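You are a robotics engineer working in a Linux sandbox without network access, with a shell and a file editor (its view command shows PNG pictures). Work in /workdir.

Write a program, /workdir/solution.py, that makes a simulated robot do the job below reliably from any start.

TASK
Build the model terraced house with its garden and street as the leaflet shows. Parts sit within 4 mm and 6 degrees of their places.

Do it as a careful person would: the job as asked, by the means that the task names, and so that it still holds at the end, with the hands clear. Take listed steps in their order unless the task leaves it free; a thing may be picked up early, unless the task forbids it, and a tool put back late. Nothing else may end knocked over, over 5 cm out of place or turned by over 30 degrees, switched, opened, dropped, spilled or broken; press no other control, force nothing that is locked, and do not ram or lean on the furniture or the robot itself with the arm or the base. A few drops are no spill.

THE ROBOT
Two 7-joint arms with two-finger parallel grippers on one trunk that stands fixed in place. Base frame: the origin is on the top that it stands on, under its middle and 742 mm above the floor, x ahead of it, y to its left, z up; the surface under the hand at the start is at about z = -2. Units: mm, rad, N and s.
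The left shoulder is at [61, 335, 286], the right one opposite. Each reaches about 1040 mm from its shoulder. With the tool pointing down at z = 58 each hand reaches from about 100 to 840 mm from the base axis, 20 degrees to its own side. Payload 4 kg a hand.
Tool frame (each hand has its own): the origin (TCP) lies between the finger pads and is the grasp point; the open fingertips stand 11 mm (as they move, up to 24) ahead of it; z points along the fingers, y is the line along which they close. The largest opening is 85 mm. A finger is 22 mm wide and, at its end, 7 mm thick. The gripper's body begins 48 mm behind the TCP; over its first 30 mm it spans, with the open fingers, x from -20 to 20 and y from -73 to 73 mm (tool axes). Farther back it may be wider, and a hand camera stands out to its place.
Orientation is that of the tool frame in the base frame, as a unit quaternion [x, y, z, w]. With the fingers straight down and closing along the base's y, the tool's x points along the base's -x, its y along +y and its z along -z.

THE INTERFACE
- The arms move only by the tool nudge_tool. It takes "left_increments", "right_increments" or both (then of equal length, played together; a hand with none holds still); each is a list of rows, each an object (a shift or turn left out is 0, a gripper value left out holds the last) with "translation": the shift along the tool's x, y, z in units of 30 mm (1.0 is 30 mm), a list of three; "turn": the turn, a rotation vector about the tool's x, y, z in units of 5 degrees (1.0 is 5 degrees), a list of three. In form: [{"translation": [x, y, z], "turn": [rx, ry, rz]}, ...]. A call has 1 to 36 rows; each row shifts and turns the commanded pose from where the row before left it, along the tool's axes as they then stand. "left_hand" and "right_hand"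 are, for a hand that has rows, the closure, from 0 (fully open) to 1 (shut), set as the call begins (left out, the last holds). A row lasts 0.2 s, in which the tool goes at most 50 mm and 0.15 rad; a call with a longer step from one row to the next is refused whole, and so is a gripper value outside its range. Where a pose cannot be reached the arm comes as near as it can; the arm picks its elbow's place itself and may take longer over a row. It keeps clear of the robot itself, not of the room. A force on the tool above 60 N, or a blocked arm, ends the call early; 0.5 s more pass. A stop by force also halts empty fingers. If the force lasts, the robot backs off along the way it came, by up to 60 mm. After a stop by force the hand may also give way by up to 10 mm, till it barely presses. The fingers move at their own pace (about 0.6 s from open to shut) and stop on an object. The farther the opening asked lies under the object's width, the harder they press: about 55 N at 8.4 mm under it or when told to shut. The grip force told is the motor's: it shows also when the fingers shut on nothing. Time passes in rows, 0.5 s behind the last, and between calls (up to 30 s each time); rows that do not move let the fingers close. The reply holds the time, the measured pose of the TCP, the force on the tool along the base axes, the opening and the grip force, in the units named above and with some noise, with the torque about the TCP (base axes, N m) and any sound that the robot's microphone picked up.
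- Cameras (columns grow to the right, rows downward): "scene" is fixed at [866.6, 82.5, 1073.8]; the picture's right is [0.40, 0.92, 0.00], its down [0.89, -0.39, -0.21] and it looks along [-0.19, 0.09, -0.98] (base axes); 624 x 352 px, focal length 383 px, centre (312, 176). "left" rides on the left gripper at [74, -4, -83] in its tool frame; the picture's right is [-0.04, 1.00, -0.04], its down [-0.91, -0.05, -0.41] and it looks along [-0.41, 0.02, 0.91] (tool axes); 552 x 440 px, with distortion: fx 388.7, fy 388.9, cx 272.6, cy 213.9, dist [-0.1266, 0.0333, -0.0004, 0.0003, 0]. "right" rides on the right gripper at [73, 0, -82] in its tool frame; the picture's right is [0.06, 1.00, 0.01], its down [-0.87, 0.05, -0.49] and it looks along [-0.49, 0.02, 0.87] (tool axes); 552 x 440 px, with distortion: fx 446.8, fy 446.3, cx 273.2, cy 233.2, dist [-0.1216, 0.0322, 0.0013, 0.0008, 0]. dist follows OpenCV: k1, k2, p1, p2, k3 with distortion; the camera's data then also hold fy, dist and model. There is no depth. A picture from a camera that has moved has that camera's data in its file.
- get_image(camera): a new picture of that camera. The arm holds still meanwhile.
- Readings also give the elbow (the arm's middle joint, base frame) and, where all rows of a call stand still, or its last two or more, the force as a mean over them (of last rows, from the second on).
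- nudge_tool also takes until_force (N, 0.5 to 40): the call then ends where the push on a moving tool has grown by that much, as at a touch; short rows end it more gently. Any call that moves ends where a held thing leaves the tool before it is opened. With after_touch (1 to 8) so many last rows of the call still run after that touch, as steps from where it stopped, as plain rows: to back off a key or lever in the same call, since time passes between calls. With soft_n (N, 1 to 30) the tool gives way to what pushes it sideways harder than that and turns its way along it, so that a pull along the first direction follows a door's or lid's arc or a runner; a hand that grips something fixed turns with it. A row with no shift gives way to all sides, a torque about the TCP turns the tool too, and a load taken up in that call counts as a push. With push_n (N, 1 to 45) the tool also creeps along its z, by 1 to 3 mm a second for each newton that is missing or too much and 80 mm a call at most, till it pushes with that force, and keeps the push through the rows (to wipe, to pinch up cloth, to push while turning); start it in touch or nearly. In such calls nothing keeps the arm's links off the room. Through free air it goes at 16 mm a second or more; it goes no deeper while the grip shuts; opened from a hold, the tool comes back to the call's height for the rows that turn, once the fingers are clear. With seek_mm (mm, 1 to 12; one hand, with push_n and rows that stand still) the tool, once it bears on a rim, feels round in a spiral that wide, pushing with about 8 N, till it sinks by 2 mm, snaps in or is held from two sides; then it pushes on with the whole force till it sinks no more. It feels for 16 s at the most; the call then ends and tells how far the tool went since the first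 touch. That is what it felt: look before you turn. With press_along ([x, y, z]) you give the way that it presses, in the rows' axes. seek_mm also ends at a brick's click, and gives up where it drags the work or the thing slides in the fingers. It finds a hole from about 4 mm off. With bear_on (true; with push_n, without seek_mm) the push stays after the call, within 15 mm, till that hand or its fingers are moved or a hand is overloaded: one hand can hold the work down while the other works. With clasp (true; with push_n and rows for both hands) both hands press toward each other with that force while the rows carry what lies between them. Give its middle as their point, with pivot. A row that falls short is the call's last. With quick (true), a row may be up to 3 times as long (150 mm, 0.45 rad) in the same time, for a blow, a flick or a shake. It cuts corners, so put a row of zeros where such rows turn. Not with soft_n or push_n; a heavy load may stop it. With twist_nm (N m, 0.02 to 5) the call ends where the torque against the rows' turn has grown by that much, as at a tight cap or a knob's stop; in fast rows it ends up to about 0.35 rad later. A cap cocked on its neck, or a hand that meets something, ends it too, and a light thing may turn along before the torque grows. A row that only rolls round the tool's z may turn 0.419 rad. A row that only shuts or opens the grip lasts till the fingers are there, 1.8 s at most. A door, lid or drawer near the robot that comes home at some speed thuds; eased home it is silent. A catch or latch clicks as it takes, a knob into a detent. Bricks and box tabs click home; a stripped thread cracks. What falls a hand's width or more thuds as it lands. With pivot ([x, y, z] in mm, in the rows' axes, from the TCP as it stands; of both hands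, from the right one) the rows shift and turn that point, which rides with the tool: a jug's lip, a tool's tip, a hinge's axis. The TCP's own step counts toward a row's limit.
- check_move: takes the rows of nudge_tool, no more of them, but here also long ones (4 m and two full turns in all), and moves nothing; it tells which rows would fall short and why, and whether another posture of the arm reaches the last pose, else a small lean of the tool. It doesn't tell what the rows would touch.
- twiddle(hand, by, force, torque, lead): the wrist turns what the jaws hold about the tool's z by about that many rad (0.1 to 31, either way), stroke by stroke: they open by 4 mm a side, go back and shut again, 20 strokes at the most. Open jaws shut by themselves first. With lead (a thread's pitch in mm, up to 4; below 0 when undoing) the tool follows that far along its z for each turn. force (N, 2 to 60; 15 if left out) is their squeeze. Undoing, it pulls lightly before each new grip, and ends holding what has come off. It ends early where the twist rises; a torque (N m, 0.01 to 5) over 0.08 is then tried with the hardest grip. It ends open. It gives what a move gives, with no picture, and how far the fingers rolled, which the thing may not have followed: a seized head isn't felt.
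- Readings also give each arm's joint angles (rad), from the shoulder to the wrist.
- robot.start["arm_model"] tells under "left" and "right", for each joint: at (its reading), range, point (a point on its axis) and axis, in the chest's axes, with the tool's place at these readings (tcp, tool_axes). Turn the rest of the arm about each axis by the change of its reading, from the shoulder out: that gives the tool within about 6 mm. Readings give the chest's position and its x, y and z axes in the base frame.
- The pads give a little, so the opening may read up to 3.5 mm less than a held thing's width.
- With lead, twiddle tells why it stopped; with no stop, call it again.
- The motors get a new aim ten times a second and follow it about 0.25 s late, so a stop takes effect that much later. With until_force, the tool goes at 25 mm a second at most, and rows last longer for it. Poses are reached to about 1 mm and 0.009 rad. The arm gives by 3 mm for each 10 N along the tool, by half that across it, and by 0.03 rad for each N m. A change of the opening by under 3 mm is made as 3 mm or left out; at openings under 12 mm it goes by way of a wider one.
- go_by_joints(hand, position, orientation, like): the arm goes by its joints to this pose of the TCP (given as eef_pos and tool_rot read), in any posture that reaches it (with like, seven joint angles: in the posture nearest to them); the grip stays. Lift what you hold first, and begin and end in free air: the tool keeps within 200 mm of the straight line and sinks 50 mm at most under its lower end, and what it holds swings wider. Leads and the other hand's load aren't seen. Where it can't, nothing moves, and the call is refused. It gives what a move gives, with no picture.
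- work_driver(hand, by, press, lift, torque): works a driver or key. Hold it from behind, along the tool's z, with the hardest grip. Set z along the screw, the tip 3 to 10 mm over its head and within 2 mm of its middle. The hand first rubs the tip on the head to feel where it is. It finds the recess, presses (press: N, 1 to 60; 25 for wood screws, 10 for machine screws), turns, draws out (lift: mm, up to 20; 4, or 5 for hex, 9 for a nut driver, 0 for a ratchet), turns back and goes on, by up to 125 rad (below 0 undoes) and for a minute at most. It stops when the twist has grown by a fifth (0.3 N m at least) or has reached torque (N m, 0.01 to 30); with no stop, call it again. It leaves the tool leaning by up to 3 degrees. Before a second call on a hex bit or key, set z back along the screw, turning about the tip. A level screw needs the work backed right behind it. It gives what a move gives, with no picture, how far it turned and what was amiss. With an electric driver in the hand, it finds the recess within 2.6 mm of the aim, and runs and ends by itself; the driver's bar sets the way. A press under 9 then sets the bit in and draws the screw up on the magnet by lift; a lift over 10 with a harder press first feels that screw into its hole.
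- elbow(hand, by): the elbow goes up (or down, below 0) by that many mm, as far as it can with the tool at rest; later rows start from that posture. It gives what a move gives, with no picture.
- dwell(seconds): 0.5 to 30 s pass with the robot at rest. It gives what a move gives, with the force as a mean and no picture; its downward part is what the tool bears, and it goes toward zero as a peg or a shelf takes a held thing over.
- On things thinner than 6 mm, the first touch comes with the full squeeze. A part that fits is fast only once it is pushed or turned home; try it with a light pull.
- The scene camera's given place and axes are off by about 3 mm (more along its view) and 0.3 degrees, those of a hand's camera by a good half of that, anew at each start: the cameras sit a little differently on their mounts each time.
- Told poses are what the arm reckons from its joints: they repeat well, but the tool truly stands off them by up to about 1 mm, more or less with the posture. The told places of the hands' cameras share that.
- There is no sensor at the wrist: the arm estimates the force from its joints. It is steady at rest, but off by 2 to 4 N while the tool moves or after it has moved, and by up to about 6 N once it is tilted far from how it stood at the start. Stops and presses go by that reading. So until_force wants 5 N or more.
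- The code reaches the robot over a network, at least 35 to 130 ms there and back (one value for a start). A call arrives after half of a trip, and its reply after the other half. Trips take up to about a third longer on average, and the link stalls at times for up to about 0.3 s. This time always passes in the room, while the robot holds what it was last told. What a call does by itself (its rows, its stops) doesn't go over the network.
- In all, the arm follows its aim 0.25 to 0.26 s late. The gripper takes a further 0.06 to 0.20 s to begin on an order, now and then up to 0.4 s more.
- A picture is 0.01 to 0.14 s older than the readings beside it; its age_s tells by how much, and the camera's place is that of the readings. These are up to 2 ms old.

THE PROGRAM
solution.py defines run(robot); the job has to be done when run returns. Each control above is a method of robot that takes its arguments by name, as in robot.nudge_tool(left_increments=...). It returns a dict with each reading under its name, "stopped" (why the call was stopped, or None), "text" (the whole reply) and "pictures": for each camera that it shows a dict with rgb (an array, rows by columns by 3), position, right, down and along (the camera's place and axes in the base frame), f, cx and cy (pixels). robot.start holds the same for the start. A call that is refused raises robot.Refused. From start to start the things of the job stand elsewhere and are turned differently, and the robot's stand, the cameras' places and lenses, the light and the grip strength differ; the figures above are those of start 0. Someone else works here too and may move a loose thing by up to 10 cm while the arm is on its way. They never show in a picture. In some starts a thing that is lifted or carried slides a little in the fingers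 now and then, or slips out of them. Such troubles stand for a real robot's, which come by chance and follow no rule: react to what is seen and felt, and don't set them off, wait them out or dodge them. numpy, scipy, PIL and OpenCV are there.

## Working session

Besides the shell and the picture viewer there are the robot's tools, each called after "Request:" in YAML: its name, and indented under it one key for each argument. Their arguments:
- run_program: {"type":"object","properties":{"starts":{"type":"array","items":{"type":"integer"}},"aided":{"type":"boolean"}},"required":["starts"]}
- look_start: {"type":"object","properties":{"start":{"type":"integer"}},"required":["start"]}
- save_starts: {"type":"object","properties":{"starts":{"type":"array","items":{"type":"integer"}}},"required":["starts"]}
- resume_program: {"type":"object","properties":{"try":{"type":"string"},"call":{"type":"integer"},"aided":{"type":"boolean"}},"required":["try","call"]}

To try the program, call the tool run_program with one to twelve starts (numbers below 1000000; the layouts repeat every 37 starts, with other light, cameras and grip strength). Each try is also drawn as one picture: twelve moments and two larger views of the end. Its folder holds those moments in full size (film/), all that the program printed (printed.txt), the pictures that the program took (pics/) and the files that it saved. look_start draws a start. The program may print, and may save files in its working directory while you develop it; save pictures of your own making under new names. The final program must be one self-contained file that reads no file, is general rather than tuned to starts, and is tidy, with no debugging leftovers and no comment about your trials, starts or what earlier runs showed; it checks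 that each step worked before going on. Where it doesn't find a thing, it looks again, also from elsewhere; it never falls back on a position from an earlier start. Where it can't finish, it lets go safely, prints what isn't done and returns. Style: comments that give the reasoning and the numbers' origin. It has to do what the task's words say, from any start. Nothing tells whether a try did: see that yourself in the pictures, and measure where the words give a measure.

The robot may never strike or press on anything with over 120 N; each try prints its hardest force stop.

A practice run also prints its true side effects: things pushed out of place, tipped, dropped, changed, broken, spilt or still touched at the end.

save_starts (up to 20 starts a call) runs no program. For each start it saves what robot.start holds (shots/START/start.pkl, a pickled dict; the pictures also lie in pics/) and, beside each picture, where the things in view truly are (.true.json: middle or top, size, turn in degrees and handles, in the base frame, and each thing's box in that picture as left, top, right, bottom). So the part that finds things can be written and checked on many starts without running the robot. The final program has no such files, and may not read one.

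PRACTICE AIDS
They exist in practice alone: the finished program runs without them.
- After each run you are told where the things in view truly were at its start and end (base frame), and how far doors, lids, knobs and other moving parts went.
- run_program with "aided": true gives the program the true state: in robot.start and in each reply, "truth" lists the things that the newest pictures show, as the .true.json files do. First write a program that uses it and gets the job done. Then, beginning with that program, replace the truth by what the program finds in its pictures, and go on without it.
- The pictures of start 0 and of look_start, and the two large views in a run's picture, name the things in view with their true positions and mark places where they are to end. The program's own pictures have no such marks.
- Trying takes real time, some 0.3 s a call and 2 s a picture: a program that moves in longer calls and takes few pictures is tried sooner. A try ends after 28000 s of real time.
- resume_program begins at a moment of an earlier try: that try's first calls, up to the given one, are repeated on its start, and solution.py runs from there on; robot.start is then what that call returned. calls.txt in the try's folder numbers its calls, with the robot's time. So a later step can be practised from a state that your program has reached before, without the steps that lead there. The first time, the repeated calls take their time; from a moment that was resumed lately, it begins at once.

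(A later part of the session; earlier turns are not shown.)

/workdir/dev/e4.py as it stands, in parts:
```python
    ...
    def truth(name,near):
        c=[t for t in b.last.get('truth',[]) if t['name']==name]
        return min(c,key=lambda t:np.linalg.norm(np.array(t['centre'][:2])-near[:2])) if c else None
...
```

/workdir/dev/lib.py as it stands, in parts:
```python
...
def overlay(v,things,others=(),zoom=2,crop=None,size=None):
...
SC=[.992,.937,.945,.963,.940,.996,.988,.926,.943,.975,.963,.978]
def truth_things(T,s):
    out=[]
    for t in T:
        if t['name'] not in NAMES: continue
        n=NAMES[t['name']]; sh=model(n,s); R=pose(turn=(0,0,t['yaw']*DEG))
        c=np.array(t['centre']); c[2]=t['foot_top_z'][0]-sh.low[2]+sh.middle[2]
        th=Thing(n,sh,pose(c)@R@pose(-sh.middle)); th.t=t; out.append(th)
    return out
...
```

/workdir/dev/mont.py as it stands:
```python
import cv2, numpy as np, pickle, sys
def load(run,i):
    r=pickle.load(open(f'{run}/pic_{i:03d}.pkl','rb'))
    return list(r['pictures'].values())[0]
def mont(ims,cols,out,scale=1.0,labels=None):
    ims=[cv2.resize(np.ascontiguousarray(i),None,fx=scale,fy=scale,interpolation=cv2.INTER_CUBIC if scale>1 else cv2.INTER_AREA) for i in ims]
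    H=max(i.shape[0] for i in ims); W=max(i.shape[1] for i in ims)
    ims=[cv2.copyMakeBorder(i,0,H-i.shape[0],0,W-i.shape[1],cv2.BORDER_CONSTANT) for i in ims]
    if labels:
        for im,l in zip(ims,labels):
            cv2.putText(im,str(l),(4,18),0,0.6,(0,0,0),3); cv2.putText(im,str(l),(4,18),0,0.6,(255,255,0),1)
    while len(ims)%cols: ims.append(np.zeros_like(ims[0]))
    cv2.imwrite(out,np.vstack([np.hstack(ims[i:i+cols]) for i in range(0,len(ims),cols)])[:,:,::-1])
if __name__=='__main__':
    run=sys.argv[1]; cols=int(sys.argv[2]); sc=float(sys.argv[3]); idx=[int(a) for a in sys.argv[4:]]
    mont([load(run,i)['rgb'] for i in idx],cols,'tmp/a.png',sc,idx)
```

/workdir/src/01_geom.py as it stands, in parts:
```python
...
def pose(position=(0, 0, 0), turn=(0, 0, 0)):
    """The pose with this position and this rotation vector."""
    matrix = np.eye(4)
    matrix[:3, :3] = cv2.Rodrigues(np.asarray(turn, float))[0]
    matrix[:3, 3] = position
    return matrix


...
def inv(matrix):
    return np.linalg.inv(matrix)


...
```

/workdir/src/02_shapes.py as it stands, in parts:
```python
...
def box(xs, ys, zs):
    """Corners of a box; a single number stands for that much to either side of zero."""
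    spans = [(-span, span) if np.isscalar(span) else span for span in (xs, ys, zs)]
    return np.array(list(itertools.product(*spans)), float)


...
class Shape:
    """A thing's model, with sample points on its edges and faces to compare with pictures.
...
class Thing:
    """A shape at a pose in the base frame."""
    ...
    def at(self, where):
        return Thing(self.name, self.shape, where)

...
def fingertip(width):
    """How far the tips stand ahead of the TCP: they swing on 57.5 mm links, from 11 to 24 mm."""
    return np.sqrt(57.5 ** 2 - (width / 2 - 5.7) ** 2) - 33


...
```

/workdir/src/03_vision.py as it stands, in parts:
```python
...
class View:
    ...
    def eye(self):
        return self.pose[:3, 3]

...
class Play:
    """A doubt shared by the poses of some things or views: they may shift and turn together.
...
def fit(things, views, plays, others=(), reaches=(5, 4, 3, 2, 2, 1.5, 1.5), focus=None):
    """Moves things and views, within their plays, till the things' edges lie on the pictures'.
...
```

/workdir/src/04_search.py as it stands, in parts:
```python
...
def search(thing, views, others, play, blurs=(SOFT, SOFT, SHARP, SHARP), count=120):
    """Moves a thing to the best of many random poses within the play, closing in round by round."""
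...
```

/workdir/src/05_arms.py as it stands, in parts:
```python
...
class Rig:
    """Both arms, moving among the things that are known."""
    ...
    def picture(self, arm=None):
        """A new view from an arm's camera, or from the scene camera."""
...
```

Request:
run_program:
  starts: [37,38,39,40,41,42,43,44,45,46,47,48]
  aided: true

```text
start 37: the program ran to its end; ended at 68 s after 59 calls; force stops 0; side effects: none; picture: runs/008_start37/film.png
truly, at the start (base frame, mm): model house plot middle [550.0, 170.0, 77.0], turned 92.0 degrees; yard wall middle [582.0, -46.0, 38.0], turned -83.0 degrees; front door wall middle [542.0, -31.0, 38.0], turned 104.0 degrees; two window wall middle [455.0, -53.0, 38.0], turned -88.0 degrees; two window wall middle [670.0, -47.0, 38.0], turned 92.0 degrees; plain brick wall middle [602.0, -196.0, 38.0], turned -88.0 degrees; plain brick wall middle [674.0, -194.0, 38.0], turned 91.0 degrees; plain brick wall middle [459.0, -208.0, 38.0], turned -90.0 degrees; plain brick wall middle [509.0, -196.0, 38.0], turned -93.0 degrees; bay window middle [652.0, 384.0, 29.0], turned -177.0 degrees; bay roof middle [600.0, 341.0, 12.0], turned -134.0 degrees; slate roof middle [443.0, 411.0, 49.0], turned 76.0 degrees; chimney stack middle [651.0, 515.0, 18.0], turned -149.0 degrees; chimney pot middle [635.0, -127.0, 16.0], turned 169.0 degrees; chimney pot middle [720.0, 243.0, 16.0], turned -144.0 degrees; tiled path middle [706.0, 531.0, 11.0], turned 171.0 degrees
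truly, at the end (base frame, mm): model house plot middle [550.0, 170.0, 77.0], turned 92.0 degrees; yard wall middle [582.0, -46.0, 38.0], turned -83.0 degrees; front door wall middle [542.0, -31.0, 38.0], turned 104.0 degrees; two window wall middle [455.0, -53.0, 38.0], turned -88.0 degrees; two window wall middle [670.0, -47.0, 38.0], turned 92.0 degrees; plain brick wall middle [602.0, -196.0, 38.0], turned -88.0 degrees; plain brick wall middle [674.0, -194.0, 38.0], turned 91.0 degrees; plain brick wall middle [459.0, -208.0, 38.0], turned -90.0 degrees; plain brick wall middle [509.0, -196.0, 38.0], turned -93.0 degrees; bay window middle [652.0, 384.0, 29.0], turned -177.0 degrees; bay roof middle [600.0, 341.0, 12.0], turned -134.0 degrees; slate roof middle [443.0, 411.0, 49.0], turned 76.0 degrees; chimney stack middle [651.0, 515.0, 18.0], turned -149.0 degrees; tiled path middle [706.0, 531.0, 11.0], turned 171.0 degrees; garden railing middle [678.0, 326.0, 22.0], turned 147.0 degrees; garden railing middle [702.0, 466.0, 22.0], turned 129.0 degrees
real 60 cpu 3 sim 68 pics 19

start 38: the program ran to its end; ended at 67 s after 59 calls; force stops 0; side effects: none; picture: runs/008_start38/film.png
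truly, at the start (base frame, mm): model house plot middle [507.0, 91.0, 66.0], turned 99.0 degrees; yard wall middle [521.0, -133.0, 30.0], turned -104.0 degrees; front door wall middle [471.0, -132.0, 30.0], turned 85.0 degrees; two window wall middle [385.0, -143.0, 30.0], turned -92.0 degrees; two window wall middle [592.0, -130.0, 30.0], turned 73.0 degrees; plain brick wall middle [507.0, -277.0, 30.0], turned -110.0 degrees; plain brick wall middle [578.0, -284.0, 30.0], turned 90.0 degrees; plain brick wall middle [404.0, -274.0, 30.0], turned -97.0 degrees; plain brick wall middle [485.0, -256.0, 30.0], turned -106.0 degrees; bay window middle [632.0, 256.0, 21.0], turned -75.0 degrees; bay roof middle [582.0, 316.0, 4.0], turned 75.0 degrees; slate roof middle [393.0, 324.0, 39.0], turned -148.0 degrees; chimney stack middle [516.0, 361.0, 11.0], turned -59.0 degrees; chimney pot middle [507.0, -54.0, 8.0], turned 32.0 degrees; chimney pot middle [662.0, 33.0, 8.0], turned -74.0 degrees; tiled path middle [649.0, 525.0, -3.0], turned -179.0 degrees
truly, at the end (base frame, mm): model house plot middle [507.0, 91.0, 66.0], turned 99.0 degrees; yard wall middle [521.0, -133.0, 30.0], turned -104.0 degrees; front door wall middle [471.0, -132.0, 30.0], turned 85.0 degrees; two window wall middle [385.0, -143.0, 30.0], turned -92.0 degrees; two window wall middle [592.0, -130.0, 30.0], turned 73.0 degrees; plain brick wall middle [507.0, -277.0, 30.0], turned -110.0 degrees; plain brick wall middle [578.0, -284.0, 30.0], turned 90.0 degrees; plain brick wall middle [404.0, -274.0, 30.0], turned -97.0 degrees; plain brick wall middle [485.0, -256.0, 30.0], turned -106.0 degrees; bay window middle [632.0, 256.0, 21.0], turned -75.0 degrees; bay roof middle [582.0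, 316.0, 4.0], turned 75.0 degrees; slate roof middle [393.0, 324.0, 39.0], turned -148.0 degrees; chimney stack middle [516.0, 361.0, 11.0], turned -59.0 degrees; tiled path middle [649.0, 525.0, -3.0], turned -179.0 degrees; garden railing middle [679.0, 241.0, 14.0], turned -70.0 degrees; garden railing middle [639.0, 339.0, 14.0], turned 69.0 degrees
real 63 cpu 3 sim 67 pics 19

start 39: the program ran to its end; ended at 69 s after 59 calls; force stops 0; side effects: none; picture: runs/008_start39/film.png
truly, at the start (base frame, mm): model house plot middle [524.0, 168.0, 74.0], turned 91.0 degrees; yard wall middle [541.0, -29.0, 37.0], turned -87.0 degrees; front door wall middle [610.0, -39.0, 37.0], turned 97.0 degrees; two window wall middle [477.0, -33.0, 37.0], turned -93.0 degrees; two window wall middle [665.0, -37.0, 37.0], turned 93.0 degrees; plain brick wall middle [580.0, -185.0, 37.0], turned -90.0 degrees; plain brick wall middle [673.0, -167.0, 37.0], turned -87.0 degrees; plain brick wall middle [492.0, -166.0, 37.0], turned -103.0 degrees; plain brick wall middle [537.0, -175.0, 37.0], turned -87.0 degrees; bay window middle [605.0, 344.0, 28.0], turned 59.0 degrees; bay roof middle [431.0, 558.0, 12.0], turned 164.0 degrees; slate roof middle [471.0, 396.0, 48.0], turned 177.0 degrees; chimney stack middle [619.0, 554.0, 18.0], turned -100.0 degrees; chimney pot middle [714.0, 63.0, 16.0], turned 93.0 degrees; chimney pot middle [642.0, -73.0, 16.0], turned 110.0 degrees; tiled path middle [538.0, 629.0, 4.0], turned -88.0 degrees
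truly, at the end (base frame, mm): model house plot middle [524.0, 168.0, 74.0], turned 91.0 degrees; yard wall middle [541.0, -29.0, 37.0], turned -87.0 degrees; front door wall middle [610.0, -39.0, 37.0], turned 97.0 degrees; two window wall middle [477.0, -33.0, 37.0], turned -93.0 degrees; two window wall middle [665.0, -37.0, 37.0], turned 93.0 degrees; plain brick wall middle [580.0, -185.0, 37.0], turned -90.0 degrees; plain brick wall middle [673.0, -167.0, 37.0], turned -87.0 degrees; plain brick wall middle [492.0, -166.0, 37.0], turned -103.0 degrees; plain brick wall middle [537.0, -175.0, 37.0], turned -87.0 degrees; bay window middle [605.0, 344.0, 28.0], turned 59.0 degrees; bay roof middle [431.0, 558.0, 12.0], turned 164.0 degrees; slate roof middle [471.0, 396.0, 48.0], turned 177.0 degrees; chimney stack middle [619.0, 554.0, 18.0], turned -100.0 degrees; chimney pot middle [642.0, -73.0, 16.0], turned 110.0 degrees; tiled path middle [538.0, 629.0, 4.0], turned -88.0 degrees; garden railing middle [632.0, 462.0, 21.0], turned -39.0 degrees
real 64 cpu 3 sim 69 pics 19

start 40: the program ran to its end; ended at 66 s after 59 calls; force stops 0; side effects: none; picture: runs/008_start40/film.png
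truly, at the start (base frame, mm): model house plot middle [565.0, 85.0, 71.0], turned 89.0 degrees; yard wall middle [451.0, -131.0, 34.0], turned -87.0 degrees; front door wall middle [589.0, -126.0, 34.0], turned 92.0 degrees; two window wall middle [671.0, -132.0, 34.0], turned -90.0 degrees; two window wall middle [532.0, -133.0, 34.0], turned -90.0 degrees; plain brick wall middle [586.0, -263.0, 34.0], turned -104.0 degrees; plain brick wall middle [672.0, -274.0, 34.0], turned -90.0 degrees; plain brick wall middle [437.0, -268.0, 34.0], turned -82.0 degrees; plain brick wall middle [520.0, -287.0, 34.0], turned -78.0 degrees; bay window middle [711.0, 147.0, 24.0], turned -68.0 degrees; bay roof middle [696.0, 309.0, 8.0], turned -119.0 degrees; slate roof middle [499.0, 316.0, 44.0], turned 132.0 degrees; chimney stack middle [607.0, 400.0, 14.0], turned -121.0 degrees; chimney pot middle [561.0, -78.0, 11.0], turned 70.0 degrees; chimney pot middle [617.0, 247.0, 11.0], turned -109.0 degrees; tiled path middle [609.0, 480.0, 7.0], turned -15.0 degrees
truly, at the end (base frame, mm): model house plot middle [565.0, 85.0, 71.0], turned 89.0 degrees; yard wall middle [451.0, -131.0, 34.0], turned -87.0 degrees; front door wall middle [589.0, -126.0, 34.0], turned 92.0 degrees; two window wall middle [671.0, -132.0, 34.0], turned -90.0 degrees; two window wall middle [532.0, -133.0, 34.0], turned -90.0 degrees; plain brick wall middle [586.0, -263.0, 34.0], turned -104.0 degrees; plain brick wall middle [672.0, -274.0, 34.0], turned -90.0 degrees; plain brick wall middle [437.0, -268.0, 34.0], turned -82.0 degrees; plain brick wall middle [520.0, -287.0, 34.0], turned -78.0 degrees; bay window middle [711.0, 147.0, 24.0], turned -68.0 degrees; bay roof middle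 [696.0, 309.0, 8.0], turned -119.0 degrees; slate roof middle [499.0, 316.0, 44.0], turned 132.0 degrees; chimney stack middle [607.0, 400.0, 14.0], turned -121.0 degrees; tiled path middle [609.0, 480.0, 7.0], turned -15.0 degrees; garden railing middle [696.0, 397.0, 17.0], turned 93.0 degrees; garden railing middle [635.0, 302.0, 17.0], turned 134.0 degrees
real 62 cpu 3 sim 66 pics 19

start 41: the program ran to its end; ended at 70 s after 59 calls; force stops 0; side effects: none; picture: runs/008_start41/film.png
truly, at the start (base frame, mm): model house plot middle [520.0, 175.0, 68.0], turned 85.0 degrees; yard wall middle [475.0, -56.0, 32.0], turned -90.0 degrees; front door wall middle [574.0, -54.0, 32.0], turned -100.0 degrees; two window wall middle [407.0, -45.0, 32.0], turned -94.0 degrees; two window wall middle [617.0, -54.0, 32.0], turned -94.0 degrees; plain brick wall middle [578.0, -179.0, 32.0], turned -76.0 degrees; plain brick wall middle [620.0, -196.0, 32.0], turned -94.0 degrees; plain brick wall middle [397.0, -201.0, 32.0], turned -89.0 degrees; plain brick wall middle [467.0, -198.0, 32.0], turned -88.0 degrees; bay window middle [704.0, 52.0, 23.0], turned -33.0 degrees; bay roof middle [610.0, 356.0, 6.0], turned 165.0 degrees; slate roof middle [498.0, 409.0, 42.0], turned 145.0 degrees; chimney stack middle [607.0, 464.0, 12.0], turned -15.0 degrees; chimney pot middle [678.0, 203.0, 10.0], turned 60.0 degrees; chimney pot middle [658.0, 180.0, 10.0], turned 99.0 degrees; tiled path middle [709.0, 541.0, 6.0], turned 10.0 degrees
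truly, at the end (base frame, mm): model house plot middle [520.0, 175.0, 68.0], turned 85.0 degrees; yard wall middle [475.0, -56.0, 32.0], turned -90.0 degrees; front door wall middle [574.0, -54.0, 32.0], turned -100.0 degrees; two window wall middle [407.0, -45.0, 32.0], turned -94.0 degrees; two window wall middle [617.0, -54.0, 32.0], turned -94.0 degrees; plain brick wall middle [578.0, -179.0, 32.0], turned -76.0 degrees; plain brick wall middle [620.0, -196.0, 32.0], turned -94.0 degrees; plain brick wall middle [397.0, -201.0, 32.0], turned -89.0 degrees; plain brick wall middle [467.0, -198.0, 32.0], turned -88.0 degrees; bay window middle [704.0, 52.0, 23.0], turned -33.0 degrees; bay roof middle [610.0, 356.0, 6.0], turned 165.0 degrees; slate roof middle [498.0, 409.0, 42.0], turned 145.0 degrees; chimney stack middle [607.0, 464.0, 12.0], turned -15.0 degrees; chimney pot middle [678.0, 203.0, 10.0], turned 60.0 degrees; chimney pot middle [658.0, 180.0, 10.0], turned 99.0 degrees; tiled path middle [709.0, 541.0, 6.0], turned 10.0 degrees
real 61 cpu 3 sim 70 pics 19

start 42: the program ran to its end; ended at 69 s after 59 calls; force stops 0; side effects: none; picture: runs/008_start42/film.png
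truly, at the start (base frame, mm): model house plot middle [537.0, 52.0, 77.0], turned 85.0 degrees; yard wall middle [495.0, -147.0, 38.0], turned 84.0 degrees; front door wall middle [400.0, -141.0, 38.0], turned -96.0 degrees; two window wall middle [623.0, -176.0, 38.0], turned -97.0 degrees; two window wall middle [567.0, -154.0, 38.0], turned 84.0 degrees; plain brick wall middle [524.0, -300.0, 38.0], turned -85.0 degrees; plain brick wall middle [639.0, -306.0, 38.0], turned -99.0 degrees; plain brick wall middle [393.0, -304.0, 38.0], turned -87.0 degrees; plain brick wall middle [495.0, -275.0, 38.0], turned -92.0 degrees; bay window middle [651.0, 201.0, 28.0], turned -35.0 degrees; bay roof middle [710.0, 257.0, 11.0], turned -175.0 degrees; slate roof middle [515.0, 319.0, 49.0], turned 111.0 degrees; chimney stack middle [632.0, 338.0, 17.0], turned 44.0 degrees; chimney pot middle [688.0, 76.0, 15.0], turned -2.0 degrees; chimney pot middle [671.0, 17.0, 15.0], turned -34.0 degrees; tiled path middle [737.0, 426.0, 10.0], turned -95.0 degrees
truly, at the end (base frame, mm): model house plot middle [537.0, 52.0, 77.0], turned 85.0 degrees; yard wall middle [495.0, -147.0, 38.0], turned 84.0 degrees; front door wall middle [400.0, -141.0, 38.0], turned -96.0 degrees; two window wall middle [623.0, -176.0, 38.0], turned -97.0 degrees; two window wall middle [567.0, -154.0, 38.0], turned 84.0 degrees; plain brick wall middle [524.0, -300.0, 38.0], turned -85.0 degrees; plain brick wall middle [639.0, -306.0, 38.0], turned -99.0 degrees; plain brick wall middle [393.0, -304.0, 38.0], turned -87.0 degrees; plain brick wall middle [495.0, -275.0, 38.0], turned -92.0 degrees; bay window middle [651.0, 201.0, 28.0], turned -35.0 degrees; bay roof middle [710.0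, 257.0, 11.0], turned -175.0 degrees; slate roof middle [515.0, 319.0, 49.0], turned 111.0 degrees; chimney stack middle [632.0, 338.0, 17.0], turned 44.0 degrees; tiled path middle [737.0, 426.0, 10.0], turned -95.0 degrees; garden railing middle [734.0, 142.0, 21.0], turned -106.0 degrees; garden railing middle [727.0, 336.0, 21.0], turned -67.0 degrees
real 65 cpu 3 sim 69 pics 19

start 43: the program ran to its end; ended at 77 s after 59 calls; force stops 0; side effects: none; picture: runs/008_start43/film.png
truly, at the start (base frame, mm): model house plot middle [516.0, 40.0, 73.0], turned 82.0 degrees; yard wall middle [493.0, -193.0, 34.0], turned 88.0 degrees; front door wall middle [539.0, -183.0, 34.0], turned -91.0 degrees; two window wall middle [422.0, -190.0, 34.0], turned 88.0 degrees; two window wall middle [612.0, -192.0, 34.0], turned -86.0 degrees; plain brick wall middle [536.0, -349.0, 34.0], turned -99.0 degrees; plain brick wall middle [603.0, -357.0, 34.0], turned -75.0 degrees; plain brick wall middle [404.0, -343.0, 34.0], turned -94.0 degrees; plain brick wall middle [506.0, -332.0, 34.0], turned -103.0 degrees; bay window middle [553.0, 191.0, 25.0], turned -5.0 degrees; bay roof middle [665.0, 14.0, 7.0], turned -13.0 degrees; slate roof middle [404.0, 273.0, 45.0], turned 177.0 degrees; chimney stack middle [587.0, 345.0, 14.0], turned -107.0 degrees; chimney pot middle [677.0, -254.0, 11.0], turned -119.0 degrees; chimney pot middle [621.0, 207.0, 11.0], turned -161.0 degrees; tiled path middle [631.0, 450.0, 7.0], turned 176.0 degrees
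truly, at the end (base frame, mm): model house plot middle [516.0, 40.0, 73.0], turned 82.0 degrees; yard wall middle [493.0, -193.0, 34.0], turned 88.0 degrees; front door wall middle [539.0, -183.0, 34.0], turned -91.0 degrees; two window wall middle [422.0, -190.0, 34.0], turned 88.0 degrees; two window wall middle [612.0, -192.0, 34.0], turned -86.0 degrees; plain brick wall middle [536.0, -349.0, 34.0], turned -99.0 degrees; plain brick wall middle [603.0, -357.0, 34.0], turned -75.0 degrees; plain brick wall middle [404.0, -343.0, 34.0], turned -94.0 degrees; plain brick wall middle [506.0, -332.0, 34.0], turned -103.0 degrees; bay window middle [553.0, 191.0, 25.0], turned -5.0 degrees; bay roof middle [665.0, 14.0, 7.0], turned -13.0 degrees; slate roof middle [404.0, 273.0, 45.0], turned 177.0 degrees; chimney stack middle [587.0, 345.0, 14.0], turned -107.0 degrees; chimney pot middle [677.0, -254.0, 11.0], turned -119.0 degrees; chimney pot middle [621.0, 207.0, 11.0], turned -161.0 degrees; tiled path middle [631.0, 450.0, 7.0], turned 176.0 degrees
real 69 cpu 3 sim 77 pics 19

start 44: the program ran to its end; ended at 65 s after 59 calls; force stops 0; side effects: none; picture: runs/008_start44/film.png
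truly, at the start (base frame, mm): model house plot middle [486.0, 68.0, 65.0], turned 82.0 degrees; yard wall middle [366.0, -154.0, 28.0], turned 91.0 degrees; front door wall middle [541.0, -166.0, 28.0], turned 95.0 degrees; two window wall middle [578.0, -176.0, 28.0], turned -76.0 degrees; two window wall middle [446.0, -160.0, 28.0], turned -83.0 degrees; plain brick wall middle [513.0, -297.0, 28.0], turned -89.0 degrees; plain brick wall middle [573.0, -308.0, 28.0], turned -93.0 degrees; plain brick wall middle [393.0, -299.0, 28.0], turned 89.0 degrees; plain brick wall middle [460.0, -300.0, 28.0], turned 89.0 degrees; bay window middle [497.0, 216.0, 20.0], turned 53.0 degrees; bay roof middle [569.0, 245.0, 3.0], turned -28.0 degrees; slate roof middle [388.0, 293.0, 39.0], turned -97.0 degrees; chimney stack middle [567.0, 414.0, 9.0], turned -20.0 degrees; chimney pot middle [656.0, -45.0, 7.0], turned 72.0 degrees; chimney pot middle [624.0, -215.0, 7.0], turned 134.0 degrees; tiled path middle [491.0, 536.0, -5.0], turned -8.0 degrees
truly, at the end (base frame, mm): model house plot middle [486.0, 68.0, 65.0], turned 82.0 degrees; yard wall middle [366.0, -154.0, 28.0], turned 91.0 degrees; front door wall middle [541.0, -166.0, 28.0], turned 95.0 degrees; two window wall middle [578.0, -176.0, 28.0], turned -76.0 degrees; two window wall middle [446.0, -160.0, 28.0], turned -83.0 degrees; plain brick wall middle [513.0, -297.0, 28.0], turned -89.0 degrees; plain brick wall middle [573.0, -308.0, 28.0], turned -93.0 degrees; plain brick wall middle [393.0, -299.0, 28.0], turned 89.0 degrees; plain brick wall middle [460.0, -300.0, 28.0], turned 89.0 degrees; bay window middle [497.0, 216.0, 20.0], turned 53.0 degrees; bay roof middle [569.0, 245.0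, 3.0], turned -28.0 degrees; slate roof middle [388.0, 293.0, 39.0], turned -97.0 degrees; chimney stack middle [567.0, 414.0, 9.0], turned -20.0 degrees; chimney pot middle [656.0, -45.0, 7.0], turned 72.0 degrees; chimney pot middle [624.0, -215.0, 7.0], turned 134.0 degrees; tiled path middle [491.0, 536.0, -5.0], turned -8.0 degrees
real 62 cpu 3 sim 65 pics 19

start 45: the program ran to its end; ended at 66 s after 59 calls; force stops 0; side effects: none; picture: runs/008_start45/film.png
truly, at the start (base frame, mm): model house plot middle [548.0, 88.0, 73.0], turned 99.0 degrees; yard wall middle [659.0, -109.0, 36.0], turned 110.0 degrees; front door wall middle [456.0, -127.0, 36.0], turned -78.0 degrees; two window wall middle [614.0, -116.0, 36.0], turned 94.0 degrees; two window wall middle [525.0, -125.0, 36.0], turned -105.0 degrees; plain brick wall middle [641.0, -243.0, 36.0], turned -69.0 degrees; plain brick wall middle [679.0, -272.0, 36.0], turned -72.0 degrees; plain brick wall middle [465.0, -261.0, 36.0], turned -86.0 degrees; plain brick wall middle [573.0, -254.0, 36.0], turned -81.0 degrees; bay window middle [709.0, 170.0, 27.0], turned -111.0 degrees; bay roof middle [566.0, 340.0, 10.0], turned 41.0 degrees; slate roof middle [441.0, 292.0, 46.0], turned -86.0 degrees; chimney stack middle [544.0, 396.0, 16.0], turned -30.0 degrees; chimney pot middle [685.0, 285.0, 14.0], turned -79.0 degrees; chimney pot middle [561.0, 278.0, 14.0], turned 32.0 degrees; tiled path middle [503.0, 492.0, 10.0], turned 133.0 degrees
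truly, at the end (base frame, mm): model house plot middle [548.0, 88.0, 73.0], turned 99.0 degrees; yard wall middle [659.0, -109.0, 36.0], turned 110.0 degrees; front door wall middle [456.0, -127.0, 36.0], turned -78.0 degrees; two window wall middle [614.0, -116.0, 36.0], turned 94.0 degrees; two window wall middle [525.0, -125.0, 36.0], turned -105.0 degrees; plain brick wall middle [641.0, -243.0, 36.0], turned -69.0 degrees; plain brick wall middle [679.0, -272.0, 36.0], turned -72.0 degrees; plain brick wall middle [465.0, -261.0, 36.0], turned -86.0 degrees; plain brick wall middle [573.0, -254.0, 36.0], turned -81.0 degrees; bay window middle [709.0, 170.0, 27.0], turned -111.0 degrees; bay roof middle [566.0, 340.0, 10.0], turned 41.0 degrees; slate roof middle [441.0, 292.0, 46.0], turned -86.0 degrees; chimney stack middle [544.0, 396.0, 16.0], turned -30.0 degrees; chimney pot middle [685.0, 285.0, 14.0], turned -79.0 degrees; chimney pot middle [561.0, 278.0, 14.0], turned 32.0 degrees; tiled path middle [503.0, 492.0, 10.0], turned 133.0 degrees
real 58 cpu 3 sim 66 pics 19

start 46: the program ran to its end; ended at 70 s after 59 calls; force stops 0; side effects: none; picture: runs/008_start46/film.png
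truly, at the start (base frame, mm): model house plot middle [539.0, 149.0, 75.0], turned 83.0 degrees; yard wall middle [603.0, -76.0, 37.0], turned -95.0 degrees; front door wall middle [639.0, -87.0, 37.0], turned -85.0 degrees; two window wall middle [432.0, -53.0, 37.0], turned -107.0 degrees; two window wall middle [517.0, -76.0, 37.0], turned -93.0 degrees; plain brick wall middle [592.0, -218.0, 37.0], turned -93.0 degrees; plain brick wall middle [651.0, -227.0, 37.0], turned -93.0 degrees; plain brick wall middle [456.0, -198.0, 37.0], turned -85.0 degrees; plain brick wall middle [493.0, -202.0, 37.0], turned -88.0 degrees; bay window middle [659.0, 364.0, 28.0], turned -66.0 degrees; bay roof middle [608.0, 376.0, 10.0], turned -109.0 degrees; slate roof middle [509.0, 381.0, 48.0], turned 90.0 degrees; chimney stack middle [640.0, 440.0, 17.0], turned 144.0 degrees; chimney pot middle [554.0, -105.0, 14.0], turned 33.0 degrees; tiled path middle [558.0, 558.0, 10.0], turned -118.0 degrees; garden railing middle [739.0, 395.0, 20.0], turned 97.0 degrees
truly, at the end (base frame, mm): model house plot middle [539.0, 149.0, 75.0], turned 83.0 degrees; yard wall middle [603.0, -76.0, 37.0], turned -95.0 degrees; front door wall middle [639.0, -87.0, 37.0], turned -85.0 degrees; two window wall middle [432.0, -53.0, 37.0], turned -107.0 degrees; two window wall middle [517.0, -76.0, 37.0], turned -93.0 degrees; plain brick wall middle [592.0, -218.0, 37.0], turned -93.0 degrees; plain brick wall middle [651.0, -227.0, 37.0], turned -93.0 degrees; plain brick wall middle [456.0, -198.0, 37.0], turned -85.0 degrees; plain brick wall middle [493.0, -202.0, 37.0], turned -88.0 degrees; bay window middle [659.0, 364.0, 28.0], turned -66.0 degrees; bay roof middle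 [608.0, 376.0, 10.0], turned -109.0 degrees; slate roof middle [509.0, 381.0, 48.0], turned 90.0 degrees; chimney stack middle [640.0, 440.0, 17.0], turned 144.0 degrees; chimney pot middle [554.0, -105.0, 14.0], turned 33.0 degrees; tiled path middle [558.0, 558.0, 10.0], turned -118.0 degrees; garden railing middle [739.0, 395.0, 20.0], turned 97.0 degrees
real 60 cpu 3 sim 70 pics 19

start 47: the program ran to its end; ended at 72 s after 59 calls; force stops 0; side effects: none; picture: runs/008_start47/film.png
truly, at the start (base frame, mm): model house plot middle [541.0, 67.0, 76.0], turned 92.0 degrees; yard wall middle [600.0, -125.0, 39.0], turned 92.0 degrees; front door wall middle [446.0, -133.0, 39.0], turned -80.0 degrees; two window wall middle [669.0, -133.0, 39.0], turned -88.0 degrees; two window wall middle [530.0, -127.0, 39.0], turned -88.0 degrees; plain brick wall middle [576.0, -270.0, 39.0], turned -71.0 degrees; plain brick wall middle [659.0, -265.0, 39.0], turned -83.0 degrees; plain brick wall middle [479.0, -268.0, 39.0], turned -94.0 degrees; plain brick wall middle [534.0, -269.0, 39.0], turned -88.0 degrees; bay window middle [608.0, 281.0, 29.0], turned 172.0 degrees; bay roof middle [624.0, 340.0, 13.0], turned -54.0 degrees; slate roof middle [419.0, 292.0, 49.0], turned -178.0 degrees; chimney stack middle [421.0, 409.0, 19.0], turned -1.0 degrees; chimney pot middle [702.0, 139.0, 16.0], turned 4.0 degrees; chimney pot middle [680.0, 306.0, 16.0], turned -141.0 degrees; tiled path middle [560.0, 523.0, 10.0], turned 153.0 degrees
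truly, at the end (base frame, mm): model house plot middle [541.0, 67.0, 76.0], turned 92.0 degrees; yard wall middle [600.0, -125.0, 39.0], turned 92.0 degrees; front door wall middle [446.0, -133.0, 39.0], turned -80.0 degrees; two window wall middle [669.0, -133.0, 39.0], turned -88.0 degrees; two window wall middle [530.0, -127.0, 39.0], turned -88.0 degrees; plain brick wall middle [576.0, -270.0, 39.0], turned -71.0 degrees; plain brick wall middle [659.0, -265.0, 39.0], turned -83.0 degrees; plain brick wall middle [479.0, -268.0, 39.0], turned -94.0 degrees; plain brick wall middle [534.0, -269.0, 39.0], turned -88.0 degrees; bay window middle [608.0, 281.0, 29.0], turned 172.0 degrees; bay roof middle [624.0, 340.0, 13.0], turned -54.0 degrees; slate roof middle [419.0, 292.0, 49.0], turned -178.0 degrees; chimney stack middle [421.0, 409.0, 19.0], turned -1.0 degrees; chimney pot middle [702.0, 139.0, 16.0], turned 4.0 degrees; chimney pot middle [680.0, 306.0, 16.0], turned -141.0 degrees; tiled path middle [560.0, 523.0, 10.0], turned 153.0 degrees
real 67 cpu 3 sim 72 pics 19

start 48: the program ran to its end; ended at 68 s after 59 calls; force stops 0; side effects: none; picture: runs/008_start48/film.png
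truly, at the start (base frame, mm): model house plot middle [540.0, 93.0, 70.0], turned -172.0 degrees; yard wall middle [655.0, -160.0, 32.0], turned -88.0 degrees; front door wall middle [434.0, -127.0, 32.0], turned -84.0 degrees; two window wall middle [528.0, -131.0, 32.0], turned 85.0 degrees; two window wall middle [572.0, -130.0, 32.0], turned 65.0 degrees; plain brick wall middle [601.0, -276.0, 32.0], turned -91.0 degrees; plain brick wall middle [655.0, -288.0, 32.0], turned -95.0 degrees; plain brick wall middle [445.0, -269.0, 32.0], turned 85.0 degrees; plain brick wall middle [515.0, -275.0, 32.0], turned 85.0 degrees; bay window middle [776.0, 286.0, 23.0], turned 122.0 degrees; bay roof middle [785.0, 353.0, 6.0], turned 1.0 degrees; slate roof middle [491.0, 334.0, 43.0], turned 130.0 degrees; chimney stack middle [650.0, 470.0, 12.0], turned -22.0 degrees; chimney pot middle [706.0, -132.0, 10.0], turned -64.0 degrees; chimney pot middle [753.0, 208.0, 10.0], turned 173.0 degrees; tiled path middle [752.0, 442.0, 5.0], turned -7.0 degrees
truly, at the end (base frame, mm): model house plot middle [540.0, 93.0, 70.0], turned -172.0 degrees; yard wall middle [655.0, -160.0, 32.0], turned -88.0 degrees; front door wall middle [434.0, -127.0, 32.0], turned -84.0 degrees; two window wall middle [528.0, -131.0, 32.0], turned 85.0 degrees; two window wall middle [572.0, -130.0, 32.0], turned 65.0 degrees; plain brick wall middle [601.0, -276.0, 32.0], turned -91.0 degrees; plain brick wall middle [655.0, -288.0, 32.0], turned -95.0 degrees; plain brick wall middle [445.0, -269.0, 32.0], turned 85.0 degrees; plain brick wall middle [515.0, -275.0, 32.0], turned 85.0 degrees; bay window middle [776.0, 286.0, 23.0], turned 122.0 degrees; bay roof middle [785.0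, 353.0, 6.0], turned 1.0 degrees; slate roof middle [491.0, 334.0, 43.0], turned 130.0 degrees; chimney stack middle [650.0, 470.0, 12.0], turned -22.0 degrees; chimney pot middle [706.0, -132.0, 10.0], turned -64.0 degrees; tiled path middle [752.0, 442.0, 5.0], turned -7.0 degrees; garden railing middle [738.0, 129.0, 15.0], turned 23.0 degrees
real 63 cpu 3 sim 68 pics 19
```

```bash
cd /workdir/dev
cat >> lib.py <<'E'
class Replay:
    def __init__(s,run):
        s.dir=glob.glob(f'/workdir/runs/{run}')[0]; s.start=pickle.load(open(s.dir+'/start.pkl','rb')); s.rig=Rig(s); s.count=len(glob.glob(s.dir+'/pic_*.pkl'))
    def get_image(s,camera): return s.d
    def view(s,i,told=True):
        d=s.d=pickle.load(open(f'{s.dir}/pic_{i:03d}.pkl','rb')); cam=list(d['pictures'])[0]
        for a in s.rig.arms:
            k=d['arms'][a.side]; a.pose,a.width,a.joints=k['pose'],k['width'],k['joints']
        v=Rig.picture(s.rig,getattr(s.rig,cam,None)); v.camera=cam; v.truth=d['truth']; v.d=d; v.n=i
        if not told: v.pose=d['pose']
        return v
E
cat > k1.py <<'E'
from lib import *
R=[];ims=[]
for st in range(37,49):
    r=Replay(f'008_start{st}')
    for i in (1,10):
        v=r.view(i); h=v.hands[0]; T=h.pose.copy(); t=h.at(T); v.hands=[]
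        fit([t],[v],[Play([t],T,2,0)],reaches=(14,10,8,6,4,3,2,2))
        R.append((inv(T)@t.pose)[:3,3]); print(st,i,R[-1],v.d['arms'][v.camera]['width'],round(v.f))
        if st<39: ims.append(overlay(v,[t],zoom=1.6)[380:])
print(np.mean(R,0),np.std(R,0))
mont(ims,2,'../tmp/a.png')
E
python3 k1.py; tail -1 ../runs/008_start37/log.txt; uname -n; grep -h None ../runs/008*/log.txt
```

```text
37 1 [-1.12  0.2  -2.65] 49.9 374
37 10 [-2.29 -1.01  0.03] 50.6 396
38 1 [-0.41  1.8  -2.72] 49.9 469
38 10 [-1.46  0.21  4.02] 50.4 437
39 1 [-0.37  0.2  -3.04] 50.5 356
39 10 [-0.1   0.03 -2.43] 50.5 406
40 1 [-2.14  1.85  1.68] 50.0 399
40 10 [ 0.62 -1.42  0.87] 50.4 442
41 1 [-1.14  1.53  0.36] 50.1 391
41 10 [ 0.33 -0.46 -1.25] 50.4 402
42 1 [-2.55  2.23  0.43] 50.0 395
42 10 [-1.01 -1.45 -1.73] 50.4 411
43 1 [-0.33  0.45 -4.3 ] 50.0 447
43 10 [ 0.63 -1.88 -2.74] 50.4 409
44 1 [-0.17  1.69 -0.54] 50.5 443
44 10 [-1.48  1.9   1.62] 50.5 390
45 1 [-0.59 -0.1   0.24] 50.3 364
45 10 [-2.4   0.23  0.45] 50.3 378
46 1 [-1.76  0.73 -0.04] 49.9 426
46 10 [ 1.13  0.46 -1.56] 50.4 416
47 1 [-1.56  0.62 -0.11] 49.9 453
47 10 [-0.59 -0.57 -1.03] 50.4 443
48 1 [-2.51  1.2   3.8 ] 50.5 442
48 10 [ 0.61 -1.1   0.36] 50.5 404
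[-0.86  0.31 -0.43] [1.07 1.15 2.01]
[59 68s] 2 posix.uname_result(sysname='Linux', nodename='vm', release='7.3.0-fc-v793', version='#1 SMP PREEMPT_DYNAMIC Tue Jan  1 00:00:00 UTC 1980', machine='x86_64')
vm
```

View /workdir/tmp/a.png

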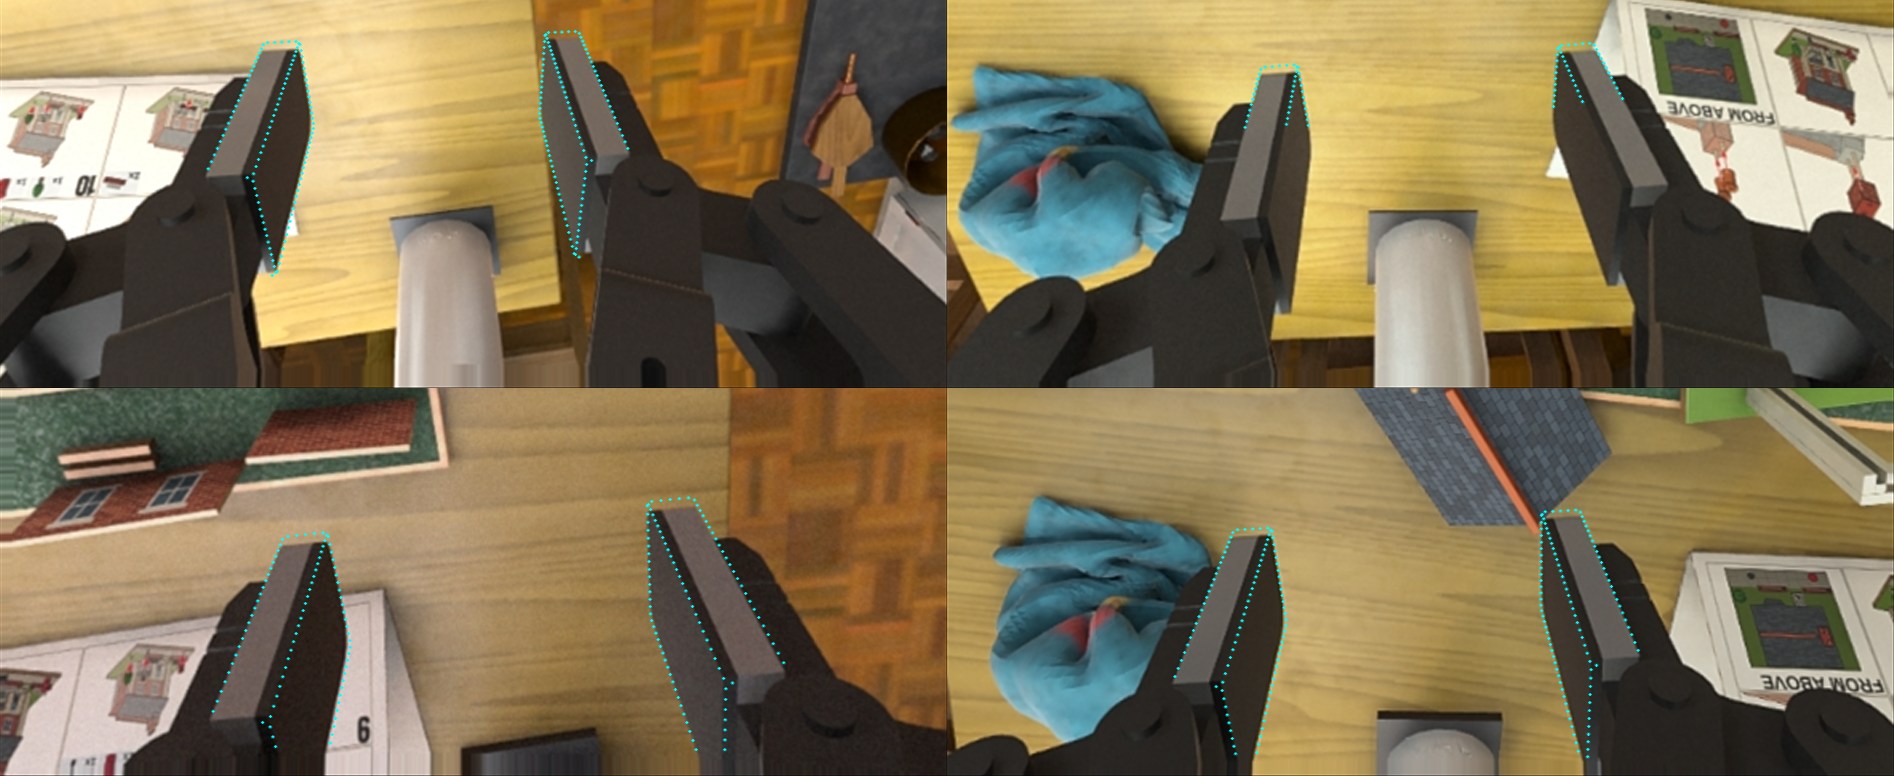

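```bash
cd /workdir/dev && cat > k1.py <<'E'
from lib import *
def pad(width,side):
    tip,gap=fingertip(width),width/2
    S=[(box(11,(gap,gap+7.5),(tip-37.5,tip)),'black'),(box(8,(gap+7.5,gap+13.5),(tip-50,tip-6)),None),(box(7,(gap+1,gap+13.5),(tip-50,tip-37.5)),None)]
    return Shape([(c*(1,side,1),k) for c,k in S],[([(11,side*(gap+1.2),tip),(11,side*(gap+1.2),tip-37.5)],X)],pitch=0.7)
R=[];ims=[]
for st in range(37,49):
    r=Replay(f'008_start{st}'); s=SC[st-37]
    T=r.view(0).truth[0]; s=np.sum(T['size'][:2])/460
    for i in (1,10):
        v=r.view(i); h=v.hands[0]; T=h.pose.copy(); v.hands=[]; w=v.d['arms'][v.camera]['width']
        P=[Thing('pad',pad(50,k),T) for k in (-1,1)]
        pl=[Play(P,T,2,0)]+[Play([p],T,(0,0.4,0),0) for p in P]
        fit(P,[v],pl,reaches=(14,10,8,6,4,3,2,2,2))
        a,b=[(inv(T)@p.pose)[:3,3] for p in P]; d=(a+b)/2
        if st<39: ims.append(overlay(v,P,zoom=1.6)[380:])
        arm=getattr(r.rig,v.camera); out=[]
        for trim in (np.eye(4),inv(arm.mount)@pose(-d)@arm.mount):
            arm.trim=trim; V=[r.view(k) for k in range(i+2,i+8)]
            plot=truth_things(r.view(0).truth,s)[0]; T0=plot.pose.copy()
            search(plot,V,[],Play([],plot.pose,2,(0,0,0.5)))
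            fit([plot],V,[Play([plot],plot.pose,5,(0,0,1),0.003)]+[Play([u],u.pose,0.3,0.05) for u in V],reaches=(3,3,2,2,1.5))
            out+=[*(plot.pose-T0)[:3,3]]
        R.append(np.r_[d,b[1]-a[1]+50-w,b[1]-a[1],out]); print(st,i,R[-1],round(s,3))
print(np.mean(R,0),np.std(R,0),sep='\n'); R=np.array(R); print('L-R',(R[1::2]-R[::2]).mean(0)[5:],(R[1::2]-R[::2]).std(0)[5:])
mont(ims,2,'../tmp/a.png')
E
python3 k1.py
```

```text
37 1 [-4.94  0.02  0.98  2.73  2.63 -2.81  0.2   3.16  1.25  0.11  6.03] 0.991
37 10 [-5.46 -0.81  3.22  2.38  2.98 -1.62  0.89  1.64  1.75  0.32  7.28] 0.991
38 1 [-4.42  1.41  2.3   2.83  2.73 -1.69 -1.16  4.14  1.65  0.75  7.6 ] 0.937
38 10 [-5.85 -0.08  9.5   2.45  2.85 -2.09  0.63 -3.11  0.65  0.79  7.74] 0.937
39 1 [-4.26  0.41  1.19  2.14  2.64 -2.49  0.03  4.08  1.12  0.62  6.45] 0.946
39 10 [-4.76  0.21  2.78  2.49  2.99 -1.62  0.46  1.92  1.67  0.44  6.03] 0.946
40 1 [-1.11  1.6   0.2  -0.09 -0.09  0.7  -2.71 -3.92  1.65 -1.11 -3.27] 0.963
40 10 [-3.52 -1.33  6.18  2.51  2.91  1.72  1.22  0.74  2.32  0.35  7.84] 0.963
41 1 [-6.17  1.78  6.06  2.79  2.89 -0.56 -1.28 -0.85  2.96  0.55  6.93] 0.941
41 10 [-3.82 -0.9   3.59  2.39  2.79  0.23  1.09  2.03  2.52  0.18  6.77] 0.941
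42 1 [-6.72  2.32  5.82  2.67  2.67 -2.   -2.62 -0.39  2.69 -0.8   7.33] 0.996
42 10 [-4.76 -1.52  3.01  2.37  2.77 -1.44  1.69  3.19  1.46 -0.38  7.8 ] 0.996
43 1 [-3.37  0.2  -0.26  2.19  2.19 -0.27 -1.56  3.12  3.   -1.12  3.88] 0.989
43 10 [-3.22 -1.79  2.32  2.38  2.78  0.08  1.98  2.69  2.51  0.38  5.92] 0.989
44 1 [-0.14  1.68 -0.59 -0.37  0.13 -1.01 -1.34  1.12 -0.49  0.28  0.56] 0.926
44 10 [-6.01  1.94  7.08  2.51  3.01 -0.4  -1.34 -2.06  3.    1.29  6.46] 0.926
45 1 [-4.62 -0.22  5.16  2.33  2.63 -0.52  0.37 -0.59  2.2  -0.2   5.74] 0.943
45 10 [-6.8  -0.05  5.85  2.57  2.87 -2.81 -0.38  0.22  1.72 -0.45  7.95] 0.943
46 1 [ 0.26  0.65 -1.19 -0.49 -0.59 -0.35 -1.04 -0.08 -0.26 -0.35 -1.26] 0.976
46 10 [-2.91  0.68  2.64  2.04  2.44  1.37 -0.86  2.43  2.9  -0.27  6.06] 0.976
47 1 [-6.27  0.55  5.    2.77  2.67 -2.09 -0.81  0.32  2.44 -0.68  7.07] 0.963
47 10 [-4.57 -0.27  6.26  2.24  2.64  0.56  0.55 -0.09  3.07  0.18  7.23] 0.963
48 1 [-2.81  1.21  4.13 -0.25  0.25 -1.37 -1.57 -3.77 -0.2  -0.13  1.  ] 0.978
48 10 [-3.77 -1.42  5.47  2.35  2.85  1.24  1.1   1.27  2.47 -0.16  7.85] 0.978
[-4.17  0.26  3.61  2.    2.28 -0.8  -0.27  0.72  1.84  0.02  5.54]
[1.85 1.15 2.66 1.05 1.07 1.3  1.28 2.27 1.04 0.59 3.03]
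L-R [0.81 1.71 0.38 0.67 0.4  3.07] [1.26 1.59 3.46 1.54 0.63 3.61]
```

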